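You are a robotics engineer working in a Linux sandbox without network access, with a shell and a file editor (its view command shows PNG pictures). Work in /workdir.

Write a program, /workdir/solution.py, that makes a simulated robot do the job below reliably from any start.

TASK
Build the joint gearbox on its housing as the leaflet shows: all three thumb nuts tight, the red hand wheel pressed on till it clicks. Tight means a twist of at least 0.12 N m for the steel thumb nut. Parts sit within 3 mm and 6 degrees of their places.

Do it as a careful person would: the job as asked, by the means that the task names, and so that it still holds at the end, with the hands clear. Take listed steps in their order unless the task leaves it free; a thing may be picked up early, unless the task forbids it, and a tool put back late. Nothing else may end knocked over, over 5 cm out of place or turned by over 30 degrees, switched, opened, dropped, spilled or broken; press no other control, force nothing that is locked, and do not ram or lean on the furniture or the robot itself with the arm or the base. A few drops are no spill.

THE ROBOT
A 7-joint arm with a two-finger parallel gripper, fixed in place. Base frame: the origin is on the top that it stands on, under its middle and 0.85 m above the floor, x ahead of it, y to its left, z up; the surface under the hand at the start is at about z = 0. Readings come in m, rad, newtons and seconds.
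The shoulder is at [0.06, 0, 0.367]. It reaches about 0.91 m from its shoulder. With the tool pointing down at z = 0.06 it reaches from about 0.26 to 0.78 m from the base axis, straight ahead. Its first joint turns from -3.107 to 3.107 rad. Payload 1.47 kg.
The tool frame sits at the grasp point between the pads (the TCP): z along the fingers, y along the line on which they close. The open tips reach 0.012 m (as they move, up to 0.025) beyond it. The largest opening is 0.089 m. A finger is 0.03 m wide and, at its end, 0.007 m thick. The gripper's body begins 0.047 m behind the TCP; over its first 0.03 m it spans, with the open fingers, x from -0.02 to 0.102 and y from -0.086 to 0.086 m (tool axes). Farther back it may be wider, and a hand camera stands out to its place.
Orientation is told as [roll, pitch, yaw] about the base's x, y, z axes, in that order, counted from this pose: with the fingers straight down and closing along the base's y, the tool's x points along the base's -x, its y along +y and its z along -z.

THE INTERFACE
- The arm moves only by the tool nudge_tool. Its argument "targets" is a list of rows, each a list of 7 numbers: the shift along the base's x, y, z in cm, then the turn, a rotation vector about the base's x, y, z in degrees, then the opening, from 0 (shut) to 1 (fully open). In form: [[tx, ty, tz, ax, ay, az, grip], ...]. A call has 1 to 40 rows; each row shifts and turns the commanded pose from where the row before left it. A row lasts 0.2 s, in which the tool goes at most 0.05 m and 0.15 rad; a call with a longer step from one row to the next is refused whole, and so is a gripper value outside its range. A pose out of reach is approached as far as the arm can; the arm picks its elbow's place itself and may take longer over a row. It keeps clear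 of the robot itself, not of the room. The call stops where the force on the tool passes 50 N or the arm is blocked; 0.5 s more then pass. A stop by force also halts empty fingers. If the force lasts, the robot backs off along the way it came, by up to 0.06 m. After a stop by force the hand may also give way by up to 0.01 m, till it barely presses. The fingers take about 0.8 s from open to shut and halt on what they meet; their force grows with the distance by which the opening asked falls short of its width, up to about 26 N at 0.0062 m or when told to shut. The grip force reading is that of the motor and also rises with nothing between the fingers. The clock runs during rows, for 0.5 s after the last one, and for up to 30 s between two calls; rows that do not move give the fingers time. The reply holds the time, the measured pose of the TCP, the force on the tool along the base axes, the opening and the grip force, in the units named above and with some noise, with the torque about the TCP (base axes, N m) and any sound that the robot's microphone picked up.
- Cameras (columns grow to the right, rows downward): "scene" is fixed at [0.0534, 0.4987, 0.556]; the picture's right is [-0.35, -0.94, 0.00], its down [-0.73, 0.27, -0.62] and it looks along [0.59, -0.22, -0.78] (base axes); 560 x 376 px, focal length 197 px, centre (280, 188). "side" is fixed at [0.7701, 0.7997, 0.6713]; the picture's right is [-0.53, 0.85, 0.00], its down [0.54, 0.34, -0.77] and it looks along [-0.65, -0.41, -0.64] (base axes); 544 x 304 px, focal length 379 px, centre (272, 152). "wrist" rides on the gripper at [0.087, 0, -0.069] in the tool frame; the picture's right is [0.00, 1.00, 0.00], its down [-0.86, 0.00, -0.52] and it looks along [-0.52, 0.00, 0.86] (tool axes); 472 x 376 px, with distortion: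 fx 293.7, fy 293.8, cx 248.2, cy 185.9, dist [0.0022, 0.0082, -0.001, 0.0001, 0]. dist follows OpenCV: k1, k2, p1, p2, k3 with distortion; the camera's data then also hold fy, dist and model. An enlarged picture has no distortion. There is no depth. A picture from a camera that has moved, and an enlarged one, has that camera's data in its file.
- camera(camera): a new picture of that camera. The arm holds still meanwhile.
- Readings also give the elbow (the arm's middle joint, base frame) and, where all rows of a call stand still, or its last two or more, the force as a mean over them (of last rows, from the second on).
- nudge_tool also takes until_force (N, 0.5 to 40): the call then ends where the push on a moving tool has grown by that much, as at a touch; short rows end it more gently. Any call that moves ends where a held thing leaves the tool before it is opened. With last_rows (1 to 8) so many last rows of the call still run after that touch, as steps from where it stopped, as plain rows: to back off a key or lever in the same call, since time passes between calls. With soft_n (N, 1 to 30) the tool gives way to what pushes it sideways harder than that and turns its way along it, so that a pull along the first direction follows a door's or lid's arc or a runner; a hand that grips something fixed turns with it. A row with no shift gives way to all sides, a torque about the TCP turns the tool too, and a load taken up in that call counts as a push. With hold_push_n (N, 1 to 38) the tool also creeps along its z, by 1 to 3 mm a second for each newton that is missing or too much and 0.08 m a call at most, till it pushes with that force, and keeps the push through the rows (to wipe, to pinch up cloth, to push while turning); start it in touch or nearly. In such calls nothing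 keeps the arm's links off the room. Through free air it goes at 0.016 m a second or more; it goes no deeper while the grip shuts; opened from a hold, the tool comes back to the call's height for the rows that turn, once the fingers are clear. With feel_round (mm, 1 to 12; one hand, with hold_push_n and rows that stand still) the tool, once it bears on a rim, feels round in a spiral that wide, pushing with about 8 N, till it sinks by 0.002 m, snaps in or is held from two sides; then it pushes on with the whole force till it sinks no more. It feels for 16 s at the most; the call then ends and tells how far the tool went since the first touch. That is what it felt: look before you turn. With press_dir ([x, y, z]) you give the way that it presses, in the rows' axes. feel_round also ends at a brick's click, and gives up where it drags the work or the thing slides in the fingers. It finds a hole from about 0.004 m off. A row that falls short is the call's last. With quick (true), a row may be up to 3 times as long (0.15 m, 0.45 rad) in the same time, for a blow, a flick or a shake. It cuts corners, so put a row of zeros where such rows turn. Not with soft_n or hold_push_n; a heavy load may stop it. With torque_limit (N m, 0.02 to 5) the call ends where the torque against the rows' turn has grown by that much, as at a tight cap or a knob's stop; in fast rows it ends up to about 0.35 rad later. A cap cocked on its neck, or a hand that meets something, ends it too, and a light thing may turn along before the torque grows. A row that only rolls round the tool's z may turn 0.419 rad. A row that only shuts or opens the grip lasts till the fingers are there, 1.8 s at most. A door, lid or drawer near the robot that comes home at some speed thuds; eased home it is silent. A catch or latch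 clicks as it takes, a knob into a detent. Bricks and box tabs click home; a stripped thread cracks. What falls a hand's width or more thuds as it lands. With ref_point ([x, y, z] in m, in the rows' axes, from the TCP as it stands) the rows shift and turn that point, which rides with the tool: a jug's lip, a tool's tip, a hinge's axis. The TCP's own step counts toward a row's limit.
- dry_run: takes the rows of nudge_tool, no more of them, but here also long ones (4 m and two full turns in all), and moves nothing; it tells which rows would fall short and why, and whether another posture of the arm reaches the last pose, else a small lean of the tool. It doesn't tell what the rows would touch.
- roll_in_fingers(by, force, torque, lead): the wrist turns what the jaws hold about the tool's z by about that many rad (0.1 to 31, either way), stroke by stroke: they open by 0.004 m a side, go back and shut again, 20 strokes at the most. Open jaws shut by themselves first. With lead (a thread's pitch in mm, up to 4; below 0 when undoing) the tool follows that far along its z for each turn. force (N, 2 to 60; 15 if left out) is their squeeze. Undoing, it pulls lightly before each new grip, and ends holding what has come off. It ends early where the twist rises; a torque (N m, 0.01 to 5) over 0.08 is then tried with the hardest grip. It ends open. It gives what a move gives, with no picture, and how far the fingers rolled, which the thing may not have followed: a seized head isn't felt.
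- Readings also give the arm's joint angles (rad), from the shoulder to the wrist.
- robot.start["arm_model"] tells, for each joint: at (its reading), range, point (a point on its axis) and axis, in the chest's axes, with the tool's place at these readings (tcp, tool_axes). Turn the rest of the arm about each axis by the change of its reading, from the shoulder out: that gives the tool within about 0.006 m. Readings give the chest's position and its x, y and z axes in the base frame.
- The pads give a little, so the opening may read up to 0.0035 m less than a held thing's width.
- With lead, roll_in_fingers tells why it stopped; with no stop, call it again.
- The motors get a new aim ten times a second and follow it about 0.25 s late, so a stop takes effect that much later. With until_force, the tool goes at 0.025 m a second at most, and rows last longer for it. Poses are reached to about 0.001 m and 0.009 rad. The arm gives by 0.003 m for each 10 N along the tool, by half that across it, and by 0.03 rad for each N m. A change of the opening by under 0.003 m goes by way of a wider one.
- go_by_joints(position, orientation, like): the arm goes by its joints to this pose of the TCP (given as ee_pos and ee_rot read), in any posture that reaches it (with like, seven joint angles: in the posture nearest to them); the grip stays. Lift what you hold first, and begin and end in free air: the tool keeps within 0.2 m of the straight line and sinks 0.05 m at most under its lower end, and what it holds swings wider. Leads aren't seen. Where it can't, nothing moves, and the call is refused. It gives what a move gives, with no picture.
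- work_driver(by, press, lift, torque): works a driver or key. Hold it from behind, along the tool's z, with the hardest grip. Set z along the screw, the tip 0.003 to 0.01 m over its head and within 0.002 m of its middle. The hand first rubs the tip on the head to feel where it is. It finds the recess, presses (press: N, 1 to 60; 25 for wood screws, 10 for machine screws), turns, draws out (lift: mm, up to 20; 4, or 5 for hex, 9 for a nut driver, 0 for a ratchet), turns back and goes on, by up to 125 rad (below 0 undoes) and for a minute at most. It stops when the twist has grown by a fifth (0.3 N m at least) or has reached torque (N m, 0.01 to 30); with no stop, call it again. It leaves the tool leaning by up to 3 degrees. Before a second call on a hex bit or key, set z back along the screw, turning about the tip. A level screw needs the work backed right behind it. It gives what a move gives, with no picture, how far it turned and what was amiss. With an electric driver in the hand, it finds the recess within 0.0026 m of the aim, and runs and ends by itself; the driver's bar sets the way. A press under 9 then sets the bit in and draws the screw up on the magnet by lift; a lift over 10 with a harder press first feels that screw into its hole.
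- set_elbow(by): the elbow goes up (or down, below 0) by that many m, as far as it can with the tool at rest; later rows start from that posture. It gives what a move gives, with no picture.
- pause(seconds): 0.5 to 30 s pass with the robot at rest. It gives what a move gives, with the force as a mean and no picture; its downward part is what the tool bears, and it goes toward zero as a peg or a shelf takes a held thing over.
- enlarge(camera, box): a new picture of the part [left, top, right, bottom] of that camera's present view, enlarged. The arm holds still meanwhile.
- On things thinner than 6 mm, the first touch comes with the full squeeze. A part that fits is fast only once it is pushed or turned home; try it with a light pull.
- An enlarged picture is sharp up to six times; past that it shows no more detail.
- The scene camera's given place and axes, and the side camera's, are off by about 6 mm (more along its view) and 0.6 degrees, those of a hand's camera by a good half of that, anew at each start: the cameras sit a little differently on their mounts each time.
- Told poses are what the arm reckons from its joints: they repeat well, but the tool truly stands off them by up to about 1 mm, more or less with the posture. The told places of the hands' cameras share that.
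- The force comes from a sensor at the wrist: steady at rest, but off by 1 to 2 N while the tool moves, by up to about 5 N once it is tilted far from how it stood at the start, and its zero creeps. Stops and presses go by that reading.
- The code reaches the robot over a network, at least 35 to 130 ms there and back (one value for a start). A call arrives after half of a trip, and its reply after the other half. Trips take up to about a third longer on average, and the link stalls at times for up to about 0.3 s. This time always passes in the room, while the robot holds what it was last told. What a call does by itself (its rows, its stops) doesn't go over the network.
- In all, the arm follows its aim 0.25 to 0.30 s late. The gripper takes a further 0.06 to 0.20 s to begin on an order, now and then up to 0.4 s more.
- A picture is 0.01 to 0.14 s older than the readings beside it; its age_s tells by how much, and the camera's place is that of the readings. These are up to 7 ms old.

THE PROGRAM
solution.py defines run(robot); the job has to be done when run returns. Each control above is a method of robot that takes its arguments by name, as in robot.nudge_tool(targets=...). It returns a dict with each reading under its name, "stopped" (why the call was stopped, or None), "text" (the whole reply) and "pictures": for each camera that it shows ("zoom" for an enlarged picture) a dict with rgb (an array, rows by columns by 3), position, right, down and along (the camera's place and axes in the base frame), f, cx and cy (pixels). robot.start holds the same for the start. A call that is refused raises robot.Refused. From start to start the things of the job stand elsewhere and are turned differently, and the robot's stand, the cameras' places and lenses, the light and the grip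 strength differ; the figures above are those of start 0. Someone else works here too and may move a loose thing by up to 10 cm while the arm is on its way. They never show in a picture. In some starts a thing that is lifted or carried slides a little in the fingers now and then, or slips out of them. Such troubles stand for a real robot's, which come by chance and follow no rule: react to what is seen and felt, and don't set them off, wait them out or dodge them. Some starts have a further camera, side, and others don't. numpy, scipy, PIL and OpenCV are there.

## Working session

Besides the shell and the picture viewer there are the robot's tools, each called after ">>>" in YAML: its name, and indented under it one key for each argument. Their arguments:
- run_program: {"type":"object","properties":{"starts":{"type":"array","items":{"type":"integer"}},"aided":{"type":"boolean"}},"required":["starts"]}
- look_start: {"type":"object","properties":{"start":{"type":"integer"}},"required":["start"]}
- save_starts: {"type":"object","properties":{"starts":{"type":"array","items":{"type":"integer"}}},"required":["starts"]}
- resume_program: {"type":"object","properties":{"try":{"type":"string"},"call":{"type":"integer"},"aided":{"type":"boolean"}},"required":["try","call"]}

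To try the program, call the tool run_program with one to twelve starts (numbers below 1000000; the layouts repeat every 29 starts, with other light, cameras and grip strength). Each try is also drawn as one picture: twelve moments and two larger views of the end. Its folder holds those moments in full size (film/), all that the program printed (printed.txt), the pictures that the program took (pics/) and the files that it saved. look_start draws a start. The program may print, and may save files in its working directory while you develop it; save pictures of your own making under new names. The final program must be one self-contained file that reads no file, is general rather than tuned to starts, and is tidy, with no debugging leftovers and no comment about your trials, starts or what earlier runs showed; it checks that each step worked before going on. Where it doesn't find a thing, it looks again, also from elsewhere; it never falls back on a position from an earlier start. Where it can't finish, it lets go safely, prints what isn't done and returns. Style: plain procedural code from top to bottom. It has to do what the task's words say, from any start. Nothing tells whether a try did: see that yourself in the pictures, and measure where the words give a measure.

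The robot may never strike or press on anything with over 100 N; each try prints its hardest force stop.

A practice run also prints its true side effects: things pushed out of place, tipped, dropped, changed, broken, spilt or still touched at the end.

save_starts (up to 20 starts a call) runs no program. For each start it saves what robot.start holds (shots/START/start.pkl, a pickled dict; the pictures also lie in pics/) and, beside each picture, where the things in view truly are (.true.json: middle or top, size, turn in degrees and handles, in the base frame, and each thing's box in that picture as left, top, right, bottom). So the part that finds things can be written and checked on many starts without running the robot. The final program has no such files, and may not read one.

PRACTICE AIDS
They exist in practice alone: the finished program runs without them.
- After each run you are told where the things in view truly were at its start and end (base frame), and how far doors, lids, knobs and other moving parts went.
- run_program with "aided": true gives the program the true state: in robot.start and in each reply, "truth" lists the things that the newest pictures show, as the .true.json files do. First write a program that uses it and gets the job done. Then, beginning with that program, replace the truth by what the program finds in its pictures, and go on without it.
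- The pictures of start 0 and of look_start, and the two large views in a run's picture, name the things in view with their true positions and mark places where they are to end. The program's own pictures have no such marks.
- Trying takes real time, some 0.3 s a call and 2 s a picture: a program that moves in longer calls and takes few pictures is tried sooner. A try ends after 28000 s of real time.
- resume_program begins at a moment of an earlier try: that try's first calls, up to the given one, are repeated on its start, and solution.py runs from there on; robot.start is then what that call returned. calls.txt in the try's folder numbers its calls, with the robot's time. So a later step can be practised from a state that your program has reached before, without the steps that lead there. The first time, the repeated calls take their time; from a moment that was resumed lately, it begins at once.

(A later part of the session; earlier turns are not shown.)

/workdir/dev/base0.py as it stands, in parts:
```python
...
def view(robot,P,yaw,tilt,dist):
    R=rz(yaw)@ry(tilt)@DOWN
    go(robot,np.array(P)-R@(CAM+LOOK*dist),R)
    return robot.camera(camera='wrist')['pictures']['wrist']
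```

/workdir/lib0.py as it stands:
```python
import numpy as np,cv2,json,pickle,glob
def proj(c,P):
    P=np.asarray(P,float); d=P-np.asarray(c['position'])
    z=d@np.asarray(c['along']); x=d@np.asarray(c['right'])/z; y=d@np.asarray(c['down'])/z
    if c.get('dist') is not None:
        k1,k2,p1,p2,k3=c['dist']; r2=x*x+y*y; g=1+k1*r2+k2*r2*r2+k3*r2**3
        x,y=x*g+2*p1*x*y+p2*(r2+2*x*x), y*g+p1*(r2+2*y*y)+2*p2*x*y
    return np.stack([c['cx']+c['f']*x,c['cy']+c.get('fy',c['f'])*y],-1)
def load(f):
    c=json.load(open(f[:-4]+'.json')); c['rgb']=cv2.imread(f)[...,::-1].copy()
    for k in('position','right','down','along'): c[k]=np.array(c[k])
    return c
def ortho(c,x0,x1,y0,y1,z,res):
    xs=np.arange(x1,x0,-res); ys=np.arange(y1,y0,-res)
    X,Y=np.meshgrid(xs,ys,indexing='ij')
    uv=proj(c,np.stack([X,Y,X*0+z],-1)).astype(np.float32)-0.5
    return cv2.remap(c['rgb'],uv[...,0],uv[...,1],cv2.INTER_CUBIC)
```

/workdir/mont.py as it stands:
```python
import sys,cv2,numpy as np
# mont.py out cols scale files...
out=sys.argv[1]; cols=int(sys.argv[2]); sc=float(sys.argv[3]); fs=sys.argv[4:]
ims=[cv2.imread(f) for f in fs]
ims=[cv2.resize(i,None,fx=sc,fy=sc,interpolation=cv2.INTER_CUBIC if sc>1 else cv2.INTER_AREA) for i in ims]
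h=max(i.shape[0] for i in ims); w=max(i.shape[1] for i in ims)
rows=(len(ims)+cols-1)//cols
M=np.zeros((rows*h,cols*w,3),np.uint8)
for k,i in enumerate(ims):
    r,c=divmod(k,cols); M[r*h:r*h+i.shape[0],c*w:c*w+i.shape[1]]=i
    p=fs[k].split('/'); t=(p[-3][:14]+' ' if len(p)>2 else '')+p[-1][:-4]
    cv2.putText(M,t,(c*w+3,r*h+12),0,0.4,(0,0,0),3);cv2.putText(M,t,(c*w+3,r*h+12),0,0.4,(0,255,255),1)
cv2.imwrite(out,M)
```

View /tmp/m.png

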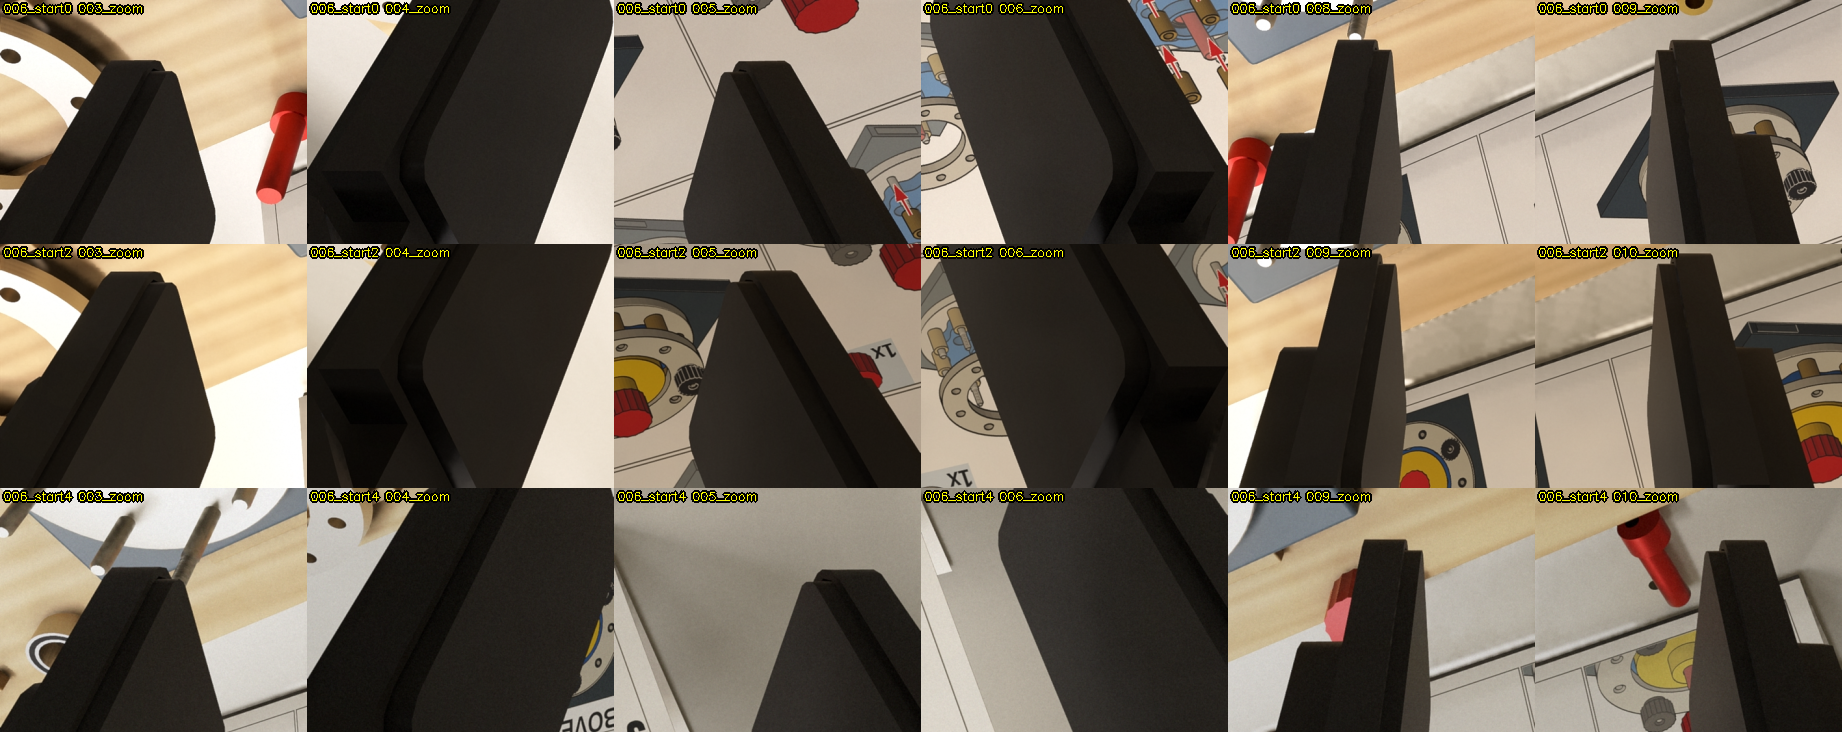

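```bash
cd /workdir
python3 - <<'E'
import pickle,numpy as np
from scipy.spatial.transform import Rotation as Rot
np.set_printoptions(suppress=True,linewidth=200,precision=4)
for s in range(0,29,2):
    st=pickle.load(open(f'shots/{s}/start.pkl','rb')); c=st['pictures']['wrist']
    R=np.array(st['arm_model']['tool_axes']).T
    R2=Rot.from_euler('xyz',st['ee_rot']).as_matrix()@np.diag([-1,1,-1])
    print(s,R.T@(c['position']-st['ee_pos']),R.T@c['along'],c['f'],c['fy'],c['cx'],c['cy'],c['dist'],c['rgb'].shape,st['pictures']['scene']['rgb'].shape,np.abs(R-R2).max().round(4),st['joint angles'][6])
E
cat > dev/a_core.py <<'E'
"""Builds the joint gearbox on its housing, in the order of the leaflet.

Lengths are in metres, angles in radians. A pose is a 4 x 4 matrix; a part's own frame has its origin in the middle
of its underside and z along its axis.
"""
import cv2
import numpy as np
from scipy import ndimage
from scipy.spatial import cKDTree
from scipy.spatial.transform import Rotation

MM = 0.001
DEG = np.pi / 180
X, Y, Z = np.eye(3)
TOOL_DOWN = np.diag([-1.0, 1.0, -1.0])
FULL_OPENING = 88.9 * MM

arm = {}    # the robot, its model and its latest readings
world = {}  # what has been seen: board, housing, loose parts, built parts, other things


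# ---------------------------------------------------------------- geometry

def unit(v):
    return v / np.maximum(np.linalg.norm(v, axis=-1, keepdims=True), 1e-12)


def turn(rotvec):
    return Rotation.from_rotvec(rotvec).as_matrix()


def rotvec_of(matrix):
    return Rotation.from_matrix(matrix).as_rotvec()


def pose(position=(0, 0, 0), axes=np.eye(3)):
    result = np.eye(4)
    result[:3, :3], result[:3, 3] = axes, position
    return result


def spun(angle):
    return pose(axes=turn(Z * angle))


def shifted(frame, shift):
    return pose(frame[:3, 3] + shift, frame[:3, :3])


def inverse(frame):
    return pose(-frame[:3, :3].T @ frame[:3, 3], frame[:3, :3].T)


def apply(frame, points):
    return np.asarray(points) @ frame[:3, :3].T + frame[:3, 3]


def angle_between(a, b):
    return np.arccos(np.clip(unit(a) @ unit(b), -1, 1))


def turn_onto(a, b):
    """The smallest rotation that takes direction a to direction b."""
    axis = np.cross(a, b)
    if np.linalg.norm(axis) < 1e-9:
        axis = np.cross(a, X if abs(unit(a)[0]) < 0.9 else Y)
    return turn(unit(axis) * angle_between(a, b))


def heading(frame):
    return np.arctan2(frame[1, 0], frame[0, 0])


def radial(angles):
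    return np.stack([np.cos(angles), np.sin(angles), np.zeros_like(angles)], -1)


def around(count):
    return np.arange(count) * 2 * np.pi / count


def grid(*axes):
    return np.stack(np.meshgrid(*axes, indexing="ij"), -1)


# ---------------------------------------------------------------- kinematics

def forward(joints):
    """Tool poses, joint points and joint axes for an array of postures."""
    model = arm["model"]
    joints = np.atleast_2d(joints)
    axes_now = np.tile(np.eye(3), (len(joints), 1, 1))
    origin = np.tile(arm["chest"], (len(joints), 1))
    points, axes = [], []
    for k in range(7):
        point, axis = np.array(model["point"][k]), unit(np.array(model["axis"][k]))
        points.append(axes_now @ point + origin)
        axes.append(axes_now @ axis)
        cross = np.cross(np.eye(3), axis)
        change = (joints[:, k] - model["at"][k])[:, None, None]
        axes_now = axes_now @ (np.eye(3) + np.sin(change) * cross + (1 - np.cos(change)) * (cross @ cross))
        origin = points[-1] - axes_now @ point
    tool = np.tile(np.eye(4), (len(joints), 1, 1))
    tool[:, :3, :3] = axes_now @ np.array(model["tool_axes"]).T
    tool[:, :3, 3] = axes_now @ np.array(model["tcp"]) + origin
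    return tool, np.stack(points, 1), np.stack(axes, 1)


def solve_joints(tools, seeds, rounds=25):
    """Postures near the seeds that reach the tool poses with the elbow kept upright, and which of them do."""
    joints = np.array(seeds, float)
    low, high = np.array(arm["model"]["range"]).T + [[0.12], [-0.12]]
    low[3], low[6], high[6] = 0.65, -np.inf, np.inf
    free = [0, 1, 3, 4, 5, 6]
    for _ in range(rounds):
        now, points, axes = forward(joints)
        error = np.hstack([tools[:, :3, 3] - now[:, :3, 3],
                           0.3 * rotvec_of(tools[:, :3, :3] @ now[:, :3, :3].transpose(0, 2, 1))])
        rates = np.concatenate([np.cross(axes, now[:, None, :3, 3] - points), 0.3 * axes], 2)[:, free]
        step = np.linalg.solve(rates @ rates.transpose(0, 2, 1) + 1e-4 * np.eye(6), rates @ error[..., None])[..., 0]
        joints[:, free] += step / np.maximum(1, np.abs(step).max(1, keepdims=True) / 0.4)
        joints = np.clip(joints, low, high)
    return joints, np.linalg.norm(error, axis=1) < 0.5 * MM


def postures(tools):
    """The usual posture for each tool pose, and whether it exists."""
    tools = np.asarray(tools)
    wrist = tools[:, :3, 3] - 0.25 * tools[:, :3, 2] - arm["chest"]
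    seeds = np.tile([0, 0.4, 0, 1.9, 0, 0.85, 0.0], (len(tools), 1))
    seeds[:, 0] = np.arctan2(wrist[:, 1], wrist[:, 0])
    rest = forward(seeds)[0][:, :3, :3].transpose(0, 2, 1) @ tools[:, :3, :3]
    seeds[:, 6] = np.arctan2(rest[:, 1, 0] - rest[:, 0, 1], rest[:, 0, 0] + rest[:, 1, 1])
    joints, reached = solve_joints(tools, seeds)
    joints[:, 6] = (joints[:, 6] + np.pi) % (2 * np.pi) - np.pi
    return joints, reached & (np.abs(joints[:, 6]) < arm["model"]["range"][6][1] - 0.15)


E
python3 - <<'E'
import sys,pickle,time; sys.path.insert(0,'dev')
from a_core import *
import lib0
np.set_printoptions(suppress=True,linewidth=200,precision=3)
st=pickle.load(open('shots/0/start.pkl','rb'))
arm.update(model=st['arm_model'],chest=np.array(st['chest position']))
print(forward([0.702, 1.185, 0.937, 1.141, -0.958, 1.052, -2.923])[0][0,:3,3],'0.3062, 0.671, 0.145')
print(forward([-1.307, 0.51, 1.667, 2.834, -1.742, 0.298, -1.974])[0][0,:3,3],'0.3169, 0.2256, 0.158')
for r in (0.12,0.15,0.2,0.3,0.45,0.6,0.7,0.75,0.8,0.85):
    tl=np.arange(-80,81,10)
    T=[pose([0.06+r,0,0.03],turn(Y*-t*DEG)@turn(Z*np.pi)@TOOL_DOWN) for t in tl]
    q,ok=postures(T); print(r,tl[ok],q[ok][:,5].round(1),q[ok][:,3].round(1)[[0,-1]] if ok.any() else '')
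# board
for s in range(29):
    c=lib0.load(f'shots/{s}/pics/000_scene.png')
    res=0.005
    P=grid(np.arange(-0.4,1.0,res),np.arange(-0.9,1.0,res),[0.018])[:,:,0]
    uv=lib0.proj(c,P).astype(np.float32)-.5; uv[(P-c['position'])@c['along']<0.1]=-9
    im=cv2.remap(c['rgb'],uv[...,0],uv[...,1],cv2.INTER_LINEAR).astype(np.float32)
    L=np.log(im+8); seen=im.sum(2)>0
    ch=np.stack([L[...,0]-L[...,1],L[...,1]-L[...,2]],-1); g=np.median(ch[im.min(2)>90],0); ch-=g
    wood=(ch[...,0]>0.03)&(ch[...,0]<0.3)&(ch[...,1]>0.12)&(ch[...,1]<0.55)&(im[...,0]>80)
    m=np.where(seen,wood*2.-1,0).astype(np.float32)
    best=[]
    k=grid(np.arange(-80,81)*res,np.arange(-80,81)*res,[0])[:,:,0]
    for a in np.arange(0,180,1.5):
        l=np.abs(k@turn(Z*a*DEG)); ins=((l[...,0]<.32)&(l[...,1]<.128)&(l.max(2)>0.08)).astype(np.float32)
        sc=cv2.filter2D(m,-1,ins/ins.sum(),borderType=0); i=np.unravel_index(sc.argmax(),sc.shape); best.append((sc[i],a,*P[i][:2]))
    print(s,np.array(max(best)),g,end=' | ' if s%2==0 else '\n')
E
```

```text
0 [ 0.0867 -0.0004 -0.0698] [-0.5167  0.0001  0.8561] 293.7 293.8 248.2 185.9 [ 0.0022  0.0082 -0.001   0.0001  0.    ] (376, 472, 3) (376, 560, 3) 0.0011 -2.564
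2 [ 0.0864  0.0002 -0.0695] [-0.5182  0.0018  0.8552] 293.7 293.8 248.2 185.9 [ 0.0022  0.0082 -0.001   0.0001  0.    ] (376, 472, 3) (376, 560, 3) 0.0005 -2.0
4 [ 0.0862 -0.0003 -0.0695] [-0.5176  0.0005  0.8556] 293.7 293.8 248.2 185.9 [ 0.0022  0.0082 -0.001   0.0001  0.    ] (376, 472, 3) (376, 560, 3) 0.0007 -1.925
6 [ 0.0868  0.0003 -0.0697] [-0.5185  0.0014  0.8552] 293.7 293.8 248.2 185.9 [ 0.0022  0.0082 -0.001   0.0001  0.    ] (376, 472, 3) (376, 560, 3) 0.0012 -1.92
8 [ 0.0863 -0.0003 -0.0697] [-0.5168 -0.0005  0.8561] 293.7 293.8 248.2 185.9 [ 0.0022  0.0082 -0.001   0.0001  0.    ] (376, 472, 3) (376, 560, 3) 0.0005 -1.0
10 [ 0.0863 -0.     -0.0693] [-0.5166 -0.0006  0.8562] 293.7 293.8 248.2 185.9 [ 0.0022  0.0082 -0.001   0.0001  0.    ] (376, 472, 3) (376, 560, 3) 0.0001 -2.276
12 [ 0.0864  0.0003 -0.0696] [-0.517   0.0005  0.8561] 293.7 293.8 248.2 185.9 [ 0.0022  0.0082 -0.001   0.0001  0.    ] (376, 472, 3) (376, 560, 3) 0.0001 -1.881
14 [ 0.087  -0.0004 -0.0695] [-0.5174  0.0013  0.8558] 293.7 293.8 248.2 185.9 [ 0.0022  0.0082 -0.001   0.0001  0.    ] (376, 472, 3) (376, 560, 3) 0.0006 -1.239
16 [ 0.0868 -0.0003 -0.0695] [-0.5184  0.0012  0.8551] 293.7 293.8 248.2 185.9 [ 0.0022  0.0082 -0.001   0.0001  0.    ] (376, 472, 3) (376, 560, 3) 0.0003 -2.62
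18 [ 0.0869 -0.0003 -0.0696] [-0.5166  0.0016  0.8562] 293.7 293.8 248.2 185.9 [ 0.0022  0.0082 -0.001   0.0001  0.    ] (376, 472, 3) (376, 560, 3) 0.0003 -2.37
20 [ 0.0865 -0.     -0.0698] [-0.5165  0.0018  0.8563] 293.7 293.8 248.2 185.9 [ 0.0022  0.0082 -0.001   0.0001  0.    ] (376, 472, 3) (376, 560, 3) 0.0003 -2.059
22 [ 0.0866  0.0001 -0.0697] [-0.5192 -0.0006  0.8546] 293.7 293.8 248.2 185.9 [ 0.0022  0.0082 -0.001   0.0001  0.    ] (376, 472, 3) (376, 560, 3) 0.001 -1.363
24 [ 0.0868  0.0004 -0.0696] [-0.5161 -0.001   0.8565] 293.7 293.8 248.2 185.9 [ 0.0022  0.0082 -0.001   0.0001  0.    ] (376, 472, 3) (376, 560, 3) 0.0012 -2.445
26 [ 0.0871  0.0002 -0.0696] [-0.5183 -0.001   0.8552] 293.7 293.8 248.2 185.9 [ 0.0022  0.0082 -0.001   0.0001  0.    ] (376, 472, 3) (376, 560, 3) 0.0004 -1.035
28 [ 0.0862  0.0004 -0.0697] [-0.518  -0.0002  0.8554] 293.7 293.8 248.2 185.9 [ 0.0022  0.0082 -0.001   0.0001  0.    ] (376, 472, 3) (376, 560, 3) 0.0009 -2.377
[0.306 0.671 0.145] 0.3062, 0.671, 0.145
[0.317 0.226 0.158] 0.3169, 0.2256, 0.158
0.12 [-80 -70 -60 -50 -40 -30  50  60] [1.4 1.2 1.  0.8 0.6 0.4 0.7 0.6] [2.2 3. ]
0.15 [-80 -70 -60 -50 -40 -30 -20  60] [1.5 1.3 1.1 0.9 0.7 0.5 0.2 0.8] [2.1 3. ]
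0.2 [-80 -70 -60 -50 -40 -30 -20 -10] [1.6 1.4 1.2 1.  0.8 0.6 0.3 0.1] [1.9 3. ]
0.3 [-80 -70 -60 -50 -40 -30 -20 -10   0  10  20  30  40] [ 1.9  1.7  1.5  1.2  1.   0.8  0.5  0.3 -0.  -0.4 -0.7 -1.2 -1.5] [1.4 2.9]
0.45 [-60 -50 -40 -30 -20 -10   0  10  20  30  40  50  60] [ 2.   1.7  1.4  1.1  0.8  0.6  0.3 -0.  -0.3 -0.7 -1.  -1.3 -1.5] [0.7 2.4]
0.6 [-20 -10   0  10  20  30  40  50  60  70  80] [ 1.3  0.9  0.6  0.3  0.  -0.3 -0.6 -0.9 -1.1 -1.3 -1.5] [1.  1.8]
0.7 [ 0 10 20 30 40 50 60 70 80] [ 1.   0.6  0.3 -0.  -0.3 -0.6 -0.8 -1.  -1.2] [0.9 1.4]
0.75 [10 20 30 40 50 60 70 80] [ 0.9  0.5  0.1 -0.2 -0.4 -0.7 -0.9 -1. ] [0.7 1. ]
0.8 [30 40 50 60 70] [ 0.4  0.  -0.2 -0.5 -0.6] [0.9 0.9]
0.85 [] [] 
0 [ 0.468 90.     0.27   0.41 ] [0.014 0.043] | 1 [ 0.46 90.    0.26  0.3 ] [0.055 0.085]
2 [ 0.435 90.     0.26   0.4  ] [0.07 0.1 ] | 3 [ 0.311 90.     0.265  0.405] [0.035 0.092]
4 [0.238 7.5   0.47  0.535] [0.04  0.083] | 5 [ 0.259 90.     0.265  0.315] [0.02  0.045]
6 [ 0.45  90.     0.26   0.415] [0.089 0.12 ] | 7 [ 0.528 90.     0.27   0.36 ] [0.031 0.083]
8 [ 0.387 90.     0.275  0.415] [0.081 0.107] | 9 [ 0.482 90.     0.255  0.31 ] [0.045 0.061]
10 [ 0.203 96.     0.24   0.71 ] [0.055 0.092] | 11 [ 0.352 90.     0.265  0.31 ] [0.046 0.05 ]
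12 [ 0.219 94.5    0.2    0.805] [0.031 0.098] | 13 [  0.215 169.5     0.065   0.64 ] [0.078 0.12 ]
14 [ 0.34  90.     0.265  0.41 ] [0.039 0.074] | 15 [ 0.343 90.     0.265  0.805] [0.103 0.11 ]
16 [ 0.406 45.     0.405  0.02 ] [0.058 0.048] | 17 [0.256 0.    0.47  0.55 ] [0.007 0.062]
18 [ 0.313 90.     0.265  0.705] [0.028 0.062] | 19 [ 0.371 90.     0.26   0.355] [0.065 0.075]
20 [0.333 0.    0.455 0.6  ] [0.032 0.127] | 21 [ 0.438 90.     0.265  0.405] [0.061 0.105]
22 [ 0.259 90.     0.265  0.75 ] [0.087 0.093] | 23 [ 0.272 90.     0.265  0.305] [0.063 0.1  ]
24 [ 0.336 90.     0.27   0.8  ] [0.085 0.123] | 25 [ 0.337 90.     0.26   0.71 ] [0.013 0.088]
26 [0.232 0.    0.47  0.6  ] [0.06  0.187] | 27 [ 0.198 10.5    0.465  0.595] [0.    0.042]
28 [ 0.344 90.     0.27   0.41 ] [0.039 0.099] | 
```

```bash
cd /workdir; for s in 0 4; do for k in 003 005 006; do cat runs/006_start$s/pics/${k}_zoom.json; echo; done; done; python3 - <<'E'
from lib0 import *
np.set_printoptions(suppress=True,linewidth=200,precision=2)
for s in list(range(0,16))+[20,26,27]:
    c=load(f'shots/{s}/pics/000_scene.png')
    ring=[t for t in json.load(open(f'shots/{s}/pics/000_scene.true.json'))['things'] if t['name']=='cover ring']
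    if not ring: continue
    x,y,_=ring[0]['centre']
    w=ortho(c,x-0.16,x+0.05,y+0.35,y+0.53,0.018,0.004).reshape(-1,3).astype(float)
    t=ortho(c,x-0.28,x-0.22,y+0.25,y+0.53,0.0,0.004).reshape(-1,3).astype(float)
    f=lambda a:(-np.diff(np.log(a+8),axis=1))
    print(s,np.median(w,0),np.percentile(f(w),[15,50,85],axis=0).T.ravel(),np.median(t,0),np.median(f(t),0))
E
python3 mont.py /tmp/m.png 4 0.8 shots/{0,2,4,6,8,10,12,14}/pics/000_wrist.png
```

```text
{"position": [0.1737, 0.5414, 0.3199], "right": [0.4771, 0.8788, 0.0027], "down": [0.751, -0.4093, 0.5182], "along": [0.4565, -0.2453, -0.8552], "f": 1381.9, "cx": 838.5, "cy": -184.1, "age_s": 0.089}
{"position": [0.1737, 0.5414, 0.3199], "right": [0.4771, 0.8788, 0.0027], "down": [0.751, -0.4093, 0.5182], "along": [0.4566, -0.2453, -0.8552], "f": 1381.9, "cx": -383.0, "cy": -184.1, "age_s": 0.088}
{"position": [0.1737, 0.5414, 0.3199], "right": [0.4771, 0.8788, 0.0027], "down": [0.751, -0.4093, 0.5182], "along": [0.4566, -0.2453, -0.8552], "f": 1381.9, "cx": -475.8, "cy": -488.6, "age_s": 0.085}
{"position": [0.1736, 0.5419, 0.3196], "right": [0.4737, 0.8807, -0.0008], "down": [0.7517, -0.4038, 0.5215], "along": [0.4588, -0.2476, -0.8533], "f": 1381.9, "cx": 838.5, "cy": -184.1, "age_s": 0.026}
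{"position": [0.1736, 0.5419, 0.3196], "right": [0.4737, 0.8807, -0.0008], "down": [0.7517, -0.4038, 0.5215], "along": [0.4589, -0.2476, -0.8533], "f": 1381.9, "cx": -383.0, "cy": -184.1, "age_s": 0.028}
{"position": [0.1736, 0.5419, 0.3196], "right": [0.4737, 0.8807, -0.0008], "down": [0.7517, -0.4038, 0.5214], "along": [0.4588, -0.2476, -0.8533], "f": 1381.9, "cx": -475.8, "cy": -488.6, "age_s": 0.034}
0 [144. 120.  84.] [0.15 0.17 0.2  0.29 0.33 0.37] [157. 153. 142.] [0.01 0.05]
1 [176. 143. 102.] [0.19 0.2  0.21 0.29 0.32 0.35] [153. 140. 128.] [0.07 0.09]
2 [181. 145. 100.] [0.19 0.21 0.22 0.31 0.34 0.38] [145. 133. 116.] [0.08 0.13]
3 [186. 157. 114.] [0.14 0.16 0.18 0.27 0.3  0.33] [145. 138. 124.] [0.05 0.1 ]
4 [186. 160. 117.] [0.12 0.15 0.17 0.27 0.29 0.32] [131. 124. 110.] [0.05 0.11]
5 [178. 151. 113.] [0.14 0.16 0.17 0.24 0.27 0.31] [127. 123. 114.] [0.03 0.07]
6 [160. 125.  82.] [0.22 0.24 0.26 0.35 0.39 0.43] [130. 116.  97.] [0.11 0.16]
7 [165. 138.  98.] [0.16 0.17 0.18 0.29 0.32 0.36] [216. 212. 203.] [0.02 0.05]
8 [188. 152. 110.] [0.18 0.2  0.22 0.28 0.31 0.34] [193. 180. 165.] [0.07 0.08]
9 [163. 134.  95.] [0.17 0.19 0.2  0.3  0.32 0.36] [132. 121. 109.] [0.06 0.1 ]
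10 [190. 163. 123.] [0.13 0.15 0.17 0.24 0.26 0.29] [194. 185. 175.] [0.04 0.05]
11 [183. 152. 116.] [0.15 0.18 0.2  0.22 0.25 0.29] [220. 217. 214.] [0.01 0.01]
12 [196. 165. 118.] [0.15 0.16 0.18 0.28 0.31 0.35] [231. 232. 220.] [-0.    0.05]
13 [217. 180. 127.] [0.16 0.18 0.2  0.3  0.33 0.35] [250. 236. 223.] [0.06 0.05]
14 [175. 146. 109.] [0.16 0.17 0.19 0.25 0.27 0.3 ] [153.5 147.  136. ] [0.04 0.07]
15 [199. 157. 113.] [0.21 0.23 0.25 0.28 0.31 0.35] [191. 171. 154.] [0.1 0.1]
20 [205. 173. 125.] [0.14 0.16 0.18 0.28 0.31 0.35] [148. 140. 125.] [0.04 0.11]
26 [210. 181. 126.] [0.12 0.15 0.17 0.31 0.34 0.38] [193. 182. 160.] [0.05 0.12]
27 [188. 169. 136.] [0.08 0.1  0.12 0.18 0.21 0.24] [142. 142. 136.] [0.   0.04]
```

View /tmp/m.png

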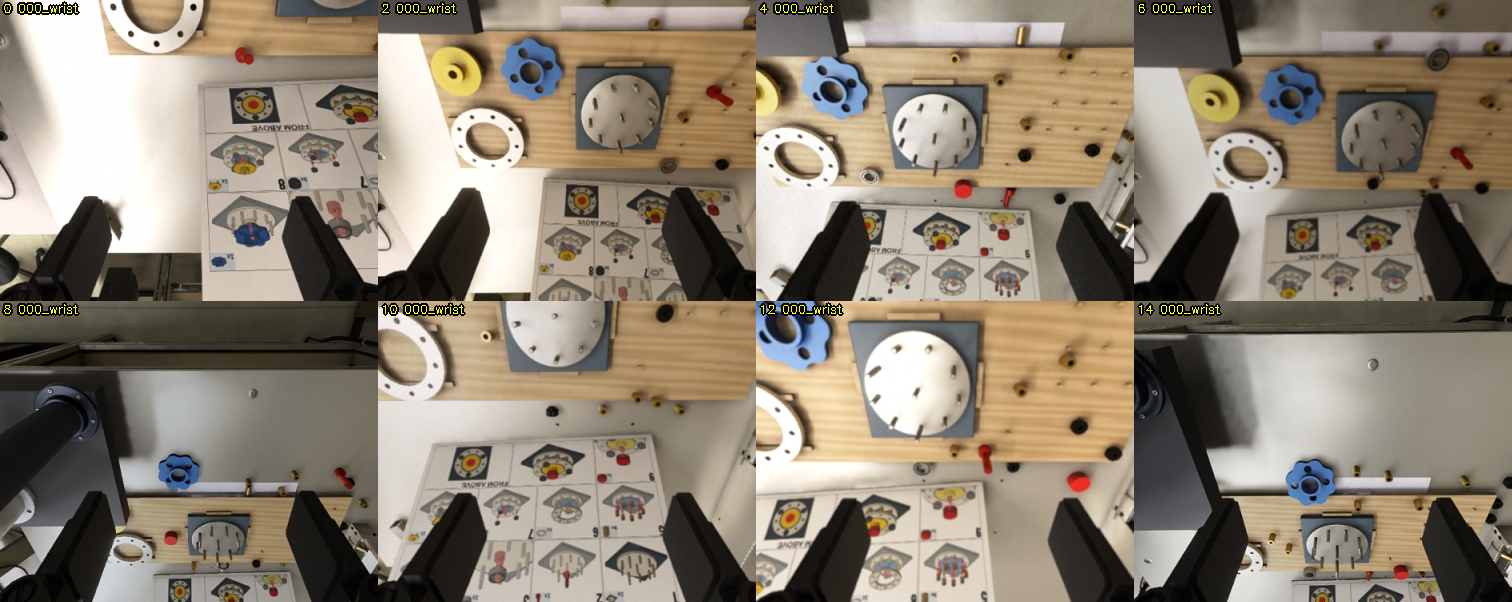

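```bash
cd /workdir; python3 - <<'E'
import sys,pickle,time; sys.path.insert(0,'dev')
from a_core import *
import lib0
np.set_printoptions(suppress=True,linewidth=200,precision=3)
out=[]
for s in (0,4,10,13):
    c=lib0.load(f'shots/{s}/pics/000_scene.png')
    res=0.005
    P=grid(np.arange(-0.4,1.0,res),np.arange(-0.9,1.0,res),[0.018])[:,:,0]
    uv=lib0.proj(c,P).astype(np.float32)-.5; uv[(P-c['position'])@c['along']<0.1]=-9
    im=cv2.remap(c['rgb'],uv[...,0],uv[...,1],cv2.INTER_LINEAR).astype(np.float32)
    L=np.log(im+8); seen=im.sum(2)>0
    ch=np.stack([L[...,0]-L[...,1],L[...,1]-L[...,2]],-1); g=np.median(ch[im.min(2)>90],0); ch-=g
    wood=(ch[...,0]>0.03)&(ch[...,0]<0.3)&(ch[...,1]>0.12)&(ch[...,1]<0.55)&(im[...,0]>80)
    m=np.where(seen,wood*2.-1,0).astype(np.float32)
    k=grid(np.arange(-80,81)*res,np.arange(-80,81)*res,[0])[:,:,0]
    l=np.abs(k@turn(Z*90*DEG)); ins=((l[...,0]<.32)&(l[...,1]<.128)&(l.max(2)>0.08)).astype(np.float32)
    sc=cv2.filter2D(m,-1,ins/ins.sum(),borderType=0)
    out.append(np.vstack([im[...,::-1],np.dstack([m*127+127]*3),np.dstack([sc*127+127]*3)]))
    print(sc.max(),ins.shape,ins.sum())
cv2.imwrite('/tmp/m.png',np.hstack(out))
E
```

```text
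0.46777165 (161, 161) 5430.0
0.13075507 (161, 161) 5430.0
0.20128915 (161, 161) 5430.0
0.20920812 (161, 161) 5430.0[ WARN:0@0.523] global loadsave.cpp:1063 imwrite_ Unsupported depth image for selected encoder is fallbacked to CV_8U.
```

View /tmp/m.png

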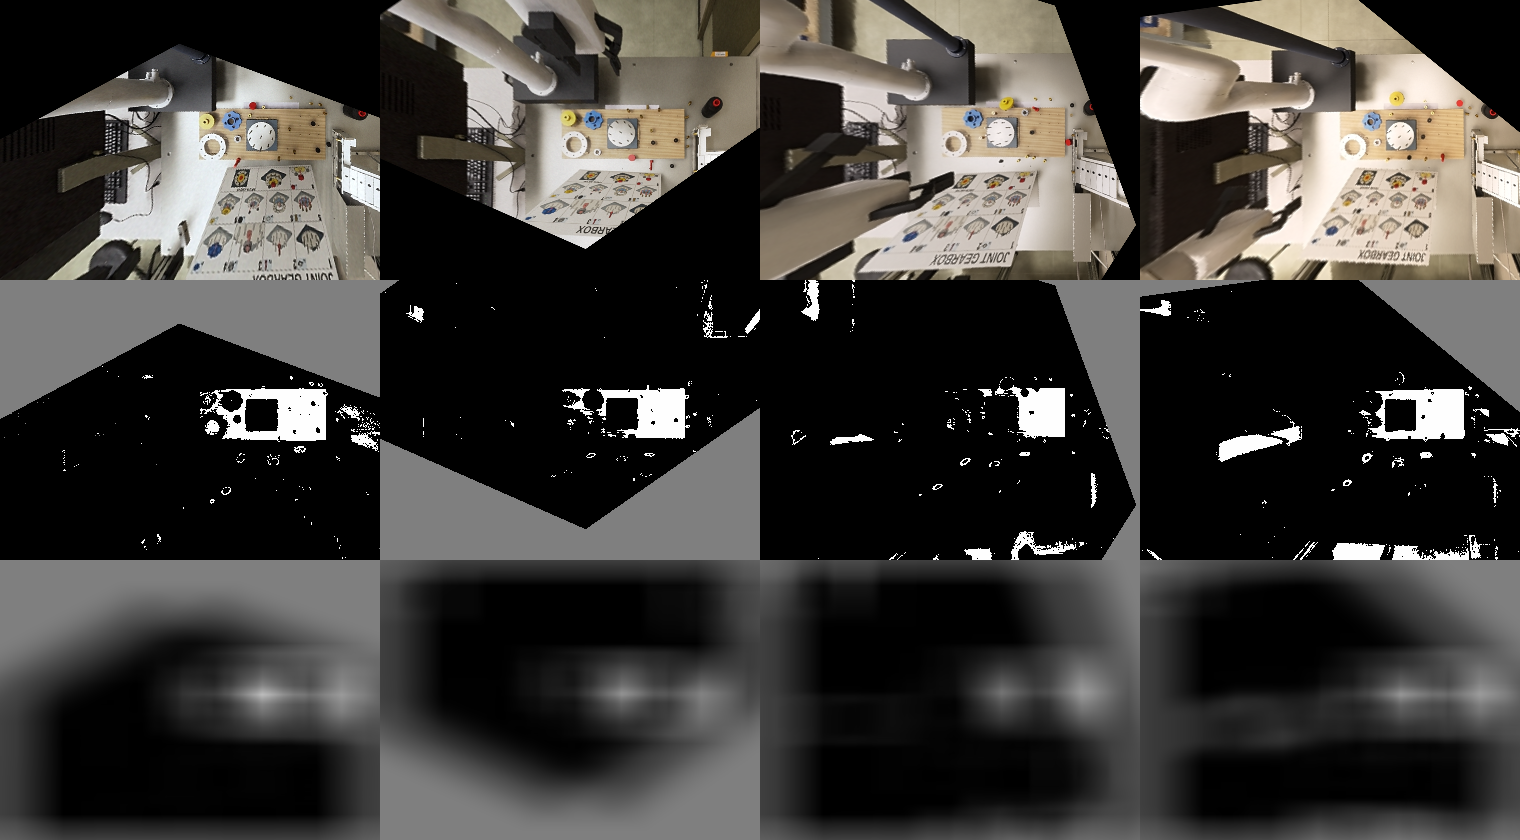

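```bash
cd /workdir; cat > dev/c_pics.py <<'E'
# ---------------------------------------------------------------- pictures

def as_view(picture, correction=np.eye(4)):
    """A picture as a pinhole view: its pixels, the camera's pose and its lens."""
    rgb = picture["rgb"]
    centre = np.array([picture["cx"], picture["cy"]]) - 0.5
    if picture.get("dist") is not None:
        lens = np.array([[picture["f"], 0, centre[0]], [0, picture["fy"], centre[1]], [0, 0, 1]])
        pinhole = np.array([[picture["f"], 0, centre[0]], [0, picture["f"], centre[1]], [0, 0, 1]])
        maps = cv2.initUndistortRectifyMap(lens, np.array(picture["dist"], float), None, pinhole,
                                           rgb.shape[1::-1], cv2.CV_32FC1)
        rgb = cv2.remap(rgb, *maps, cv2.INTER_CUBIC, borderMode=cv2.BORDER_REPLICATE)
    axes = turn(rotvec_of(np.column_stack([picture["right"], picture["down"], picture["along"]])))
    return {"rgb": rgb, "camera": pose(picture["position"], axes) @ correction, "f": picture["f"], "centre": centre}


def project(view, points):
    """Pixel places (column, row) and depths of points."""
    local = (np.asarray(points) - view["camera"][:3, 3]) @ view["camera"][:3, :3]
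    depth = np.maximum(local[..., 2], 1e-4)
    return view["centre"] + view["f"] * local[..., :2] / depth[..., None], depth


def rays(view, pixels):
    """Directions through pixels, scaled to a depth of one."""
    flat = (np.asarray(pixels) - view["centre"]) / view["f"]
    return np.concatenate([flat, np.ones_like(flat[..., :1])], -1) @ view["camera"][:3, :3].T


def on_level(view, pixels, height):
    eye, ray = view["camera"][:3, 3], rays(view, pixels)
    return eye + ray * ((height - eye[2]) / np.minimum(ray[..., 2:], -1e-6))


def in_picture(view, pixels, border=0):
    return ((pixels >= border) & (pixels <= np.array(view["rgb"].shape[1::-1]) - 1 - border)).all(-1)


def sample(image, pixels):
    """The image's values at a two-dimensional array of pixel places."""
    pixels = np.clip(pixels, -1e4, 1e4).astype(np.float32)
    return cv2.remap(image, pixels[..., 0], pixels[..., 1], cv2.INTER_LINEAR, borderMode=cv2.BORDER_REPLICATE)


def log_colours(rgb):
    return np.log(rgb.astype(np.float32) + 8)


def spot_board(view):
    """The rough pose of the board, by its wood and the housing in its middle, and how well that matches."""
    step = 5 * MM
    places = grid(np.arange(-0.9, 1.3, step), np.arange(-1.2, 1.2, step), [0.025])[:, :, 0]
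    pixels = project(view, places)[0]
    seen = in_picture(view, pixels)
    colours = sample(log_colours(view["rgb"]), pixels)
    warmth = colours[..., 0] - colours[..., 2]
    warmth = np.clip(warmth - np.median(warmth[seen]), -0.3, 0.35) * seen
    light = (colours[..., 0] - np.median(colours[seen][:, 0])) * seen

    def likeness(image, template, floor):
        template = (template - template.mean()) / template.std() / template.size
        spread = cv2.blur(image * image, template.shape) - cv2.blur(image, template.shape) ** 2
        return cv2.filter2D(image, -1, template.astype(np.float32)) / np.sqrt(np.abs(spread) + floor ** 2)

    best = (-1, None)
    offsets = np.arange(-72, 73) * step
    for angle in np.arange(0, 180, 3) * DEG:
        local = np.abs(grid(offsets, offsets, [0])[:, :, 0] @ turn(Z * angle))
        board = (local[..., :2] < BOARD_HALF).all(-1) * 1.0
        plate = (local[..., :2] < PLATE_HALF).all(-1) * 1.0
        floor = (np.linalg.norm(local, axis=-1) < FLOOR_RADIUS) * 1.0
        score = (likeness(warmth, board - 2 * plate + floor, 0.03)
                 + likeness(light, (floor - plate)[53:-53, 53:-53], 0.1)) / 2
        spot = np.unravel_index(score.argmax(), score.shape)
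        if score[spot] > best[0]:
            best = (score[spot], pose(places[spot] * [1, 1, 0], turn(Z * angle)))
    return best


E
cat > /tmp/t.py <<'E'
import pickle,time
BOARD_HALF=np.array([.32,.128]); PLATE_HALF=0.075; FLOOR_RADIUS=0.064
np.set_printoptions(suppress=True,linewidth=200,precision=3)
for s in range(29):
    st=pickle.load(open(f'shots/{s}/start.pkl','rb')); t=time.time(); o=[]
    for c in ('scene','side','wrist'):
        sc,T=spot_board(as_view(st['pictures'][c])); o+=[sc,*T[:2,3],heading(T)/DEG]
    print(s,np.array(o),round(time.time()-t,1))
E
cat dev/a_core.py dev/c_pics.py /tmp/t.py | python3 -
```

```text
0 [ 0.563  0.27   0.41  87.     0.572  0.27   0.41  90.     0.337  0.99  -0.08  93.   ] 3.7
1 [ 0.611  0.26   0.305 87.     0.437  0.26   0.32  90.     0.398  0.27   0.315 87.   ] 3.8
2 [ 0.599  0.26   0.405 93.     0.523  0.265  0.41  90.     0.61   0.265  0.41  87.   ] 3.7
3 [ 0.597  0.265  0.41  87.     0.607  0.265  0.415 90.     0.485  0.27   0.405 93.   ] 3.8
4 [ 0.555  0.265  0.315 90.     0.535  0.27   0.3   87.     0.563  0.265  0.315 87.   ] 3.8
5 [ 0.62   0.265  0.32  90.     0.424  0.255  0.32  90.     0.433  0.26   0.315 90.   ] 3.7
6 [ 0.575  0.26   0.42  90.     0.496  0.265  0.42  90.     0.59   0.26   0.41  90.   ] 3.8
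7 [ 0.522  0.27   0.36  87.     0.525  0.275  0.355 93.     0.318  0.265  0.36  87.   ] 3.8
8 [ 0.591  0.275  0.415 93.     0.514  0.25   0.42  90.     0.514  0.255  0.41  90.   ] 3.7
9 [ 0.633  0.255  0.31  87.     0.479  0.265  0.305 90.     0.577  0.26   0.315 87.   ] 3.8
10 [ 0.493  0.26   0.315 90.     0.409  0.265  0.32  90.     0.453  0.27   0.31  87.   ] 3.7
11 [ 0.57   0.265  0.315 90.     0.608  0.265  0.315 90.     0.376  0.27   0.315 90.   ] 3.6
12 [ 0.439  0.215  0.41  90.     0.445  0.21   0.415 90.     0.546  0.215  0.415 87.   ] 3.8
13 [ 0.545  0.27   0.405 93.     0.622  0.26   0.415 87.     0.305  0.535  0.4   30.   ] 3.7
14 [ 0.677  0.265  0.415 90.     0.562  0.265  0.42  90.     0.487  0.265  0.415 93.   ] 3.6
15 [ 0.56   0.27   0.41  90.     0.543  0.26   0.415 90.     0.457  0.25   0.41  90.   ] 3.8
16 [ 0.476  0.405  0.02  45.     0.438  0.405  0.03  45.     0.454  0.41   0.03  45.   ] 3.9
17 [ 0.652  0.27   0.37  93.     0.532  0.28   0.365 87.     0.434  0.26   0.355 93.   ] 3.8
18 [ 0.568  0.265  0.315 90.     0.519  0.26   0.32  90.     0.487  0.265  0.31  87.   ] 3.9
19 [ 0.558  0.26   0.36  87.     0.624  0.27   0.36  90.     0.624  0.265  0.36  87.   ] 3.9
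20 [ 0.617  0.26   0.41  87.     0.529  0.265  0.415 93.     0.609  0.265  0.41  87.   ] 4.0
21 [ 0.616  0.265  0.405 87.     0.679  0.265  0.405 93.     0.361  0.27   0.415 87.   ] 4.2
22 [ 0.514  0.26   0.36  87.     0.625  0.27   0.365 90.     0.508  0.26   0.36  90.   ] 3.8
23 [ 0.46   0.265  0.31  87.     0.531  0.26   0.315 87.     0.366  0.27   0.315 90.   ] 3.9
24 [ 0.512  0.27   0.41  87.     0.497  0.255  0.415 90.     0.361  0.27   0.41   0.   ] 4.2
25 [ 0.482  0.26   0.32  90.     0.544  0.265  0.305 90.     0.383  0.265  0.31  87.   ] 3.9
26 [ 0.573  0.27   0.415 87.     0.617  0.255  0.415 87.     0.426  0.27   0.405 90.   ] 3.9
27 [ 0.624  0.265  0.36  87.     0.571  0.27   0.365 93.     0.631  0.26   0.36  87.   ] 4.1
28 [ 0.66   0.27   0.41  87.     0.526  0.26   0.42  90.     0.352  0.265  0.41  90.   ] 3.9
```

```bash
cd /workdir; cat > dev/x_collect.py <<'E'
import pickle, time
BOARD_HALF=np.array([.32,.128]); PLATE_HALF=0.075; FLOOR_RADIUS=0.064
CAMERA = pose([0.0866, 0, -0.0696], np.column_stack([Y, [-0.8556, 0, -0.5176], [-0.5176, 0, 0.8556]]))
def note(r):
    arm["tool"] = pose(r["ee_pos"], Rotation.from_euler("xyz", r["ee_rot"]).as_matrix() @ TOOL_DOWN)
    arm["joints"] = np.array(r["joint angles"]); arm["width"] = r["grip_width"]; arm['r']=r
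    return r
def by_joints(T,q):
    t=time.time(); c=arm['r']['clock']; d=np.abs(q-arm['joints']).max()
    try:
        r=note(arm['robot'].go_by_joints(position=T[:3,3].tolist(),orientation=Rotation.from_matrix(T[:3,:3]@TOOL_DOWN).as_euler('xyz').tolist(),like=q.tolist()))
    except arm['robot'].Refused as e:
        print('refused',e,q.round(2)); return False
    print('gbj dq %.2f sim %.1f real %.1f'%(d,r['clock']-c,time.time()-t),q.round(2),(arm['joints']-q).round(2),((arm['tool']-T)[:3,3]*1e3).round(1),r['stopped'])
    return True
def zoom(P,size):
    cam=arm['tool']@CAMERA; v={'camera':cam,'f':293.7,'centre':np.array([248.2,185.9])}
    uv,d=project(v,P); h=np.clip(size*293.7/d/2,376/12,187); w=h*472/376
    uv=np.clip(uv,[w,h],[472-w,376-h])
    return arm['robot'].enlarge(camera='wrist',box=np.clip(np.r_[uv-[w,h],uv+[w,h]],0,[472,376]*2).tolist())['pictures']['zoom']
def look(P,d,dist,rolls):
    T=np.array([pose(P-unit(d)*dist,turn_onto(Z,d)@turn(Z*a))@inverse(CAMERA) for a in around(24)])
    q,ok=postures(T); ok&=(T[:,2,2]<-0.7)&(T[:,2,3]>0.11)&(q[:,3]<2.85)
    if not ok.any(): print('no view'); return False
    c=np.abs(q-arm['joints']).sum(1) if rolls is None else np.abs(q[:,6]-rolls)
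    i=np.argmin(c+1e3*~ok); return by_joints(T[i],q[i])
def run(robot):
    arm.update(robot=robot,model=robot.start['arm_model'],chest=np.array(robot.start['chest position'])); note(robot.start)
    sc,B=spot_board(as_view(robot.start['pictures']['scene']))
    C=B[:3,3]+[0,0,0.045]; D=[]
    still=lambda g:note(robot.nudge_tool(targets=[[0]*6+[g]]))
    def snap(tag,P,size): D.append((tag,zoom(P,size),arm['tool'].copy(),arm['joints'].copy(),arm['width']))
    look(C+[0,0.15,0],-Z,0.3,-1.5)
    for g in (1,0.6,0.25):
        still(g); still(g)
        for s in (-1,1): snap(('finger',g,s),apply(arm['tool'],[0,s*(g*0.0444+0.002),0.002+0.014*(1-g)]),0.05)
    still(1)
    for j7 in (-2.7,-1.6,-0.5,0.5,1.6,2.7):
        if look(C,-Z,0.22,j7): still(1); snap(('housing',),C,0.17)
    for yaw in around(8)[::-1]+1.3:
        T=pose(C+[0,0,0.10],turn(Z*yaw)@TOOL_DOWN); T=T@pose([-0.02,0,0]); q,ok=postures([T])
        if ok[0] and by_joints(T,q[0]): still(1); snap(('housing',),C,0.14)
    for name,P,size in (('disc',C+[-0.068,-0.145,-0.015],0.11),('ring',C+[0.055,-0.235,-0.015],0.15),('flange',C+[-0.07,-0.255,-0.005],0.09),('pegs',C+[0,0.2,-0.025],0.27)):
        for d in ([0,0,-1.],[-0.7,0,-1],[0,-0.8,-1],[-0.8,-0.9,-1]):
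            if name=='pegs' and d[0]: d=[0.8,0,-1]
            if look(P,np.array(d),0.25,None): still(1); snap((name,),P,size)
    pickle.dump(D,open('calib.pkl','wb'))
E
cat dev/a_core.py dev/c_pics.py dev/x_collect.py > solution.py
```

```text
(no output)
```

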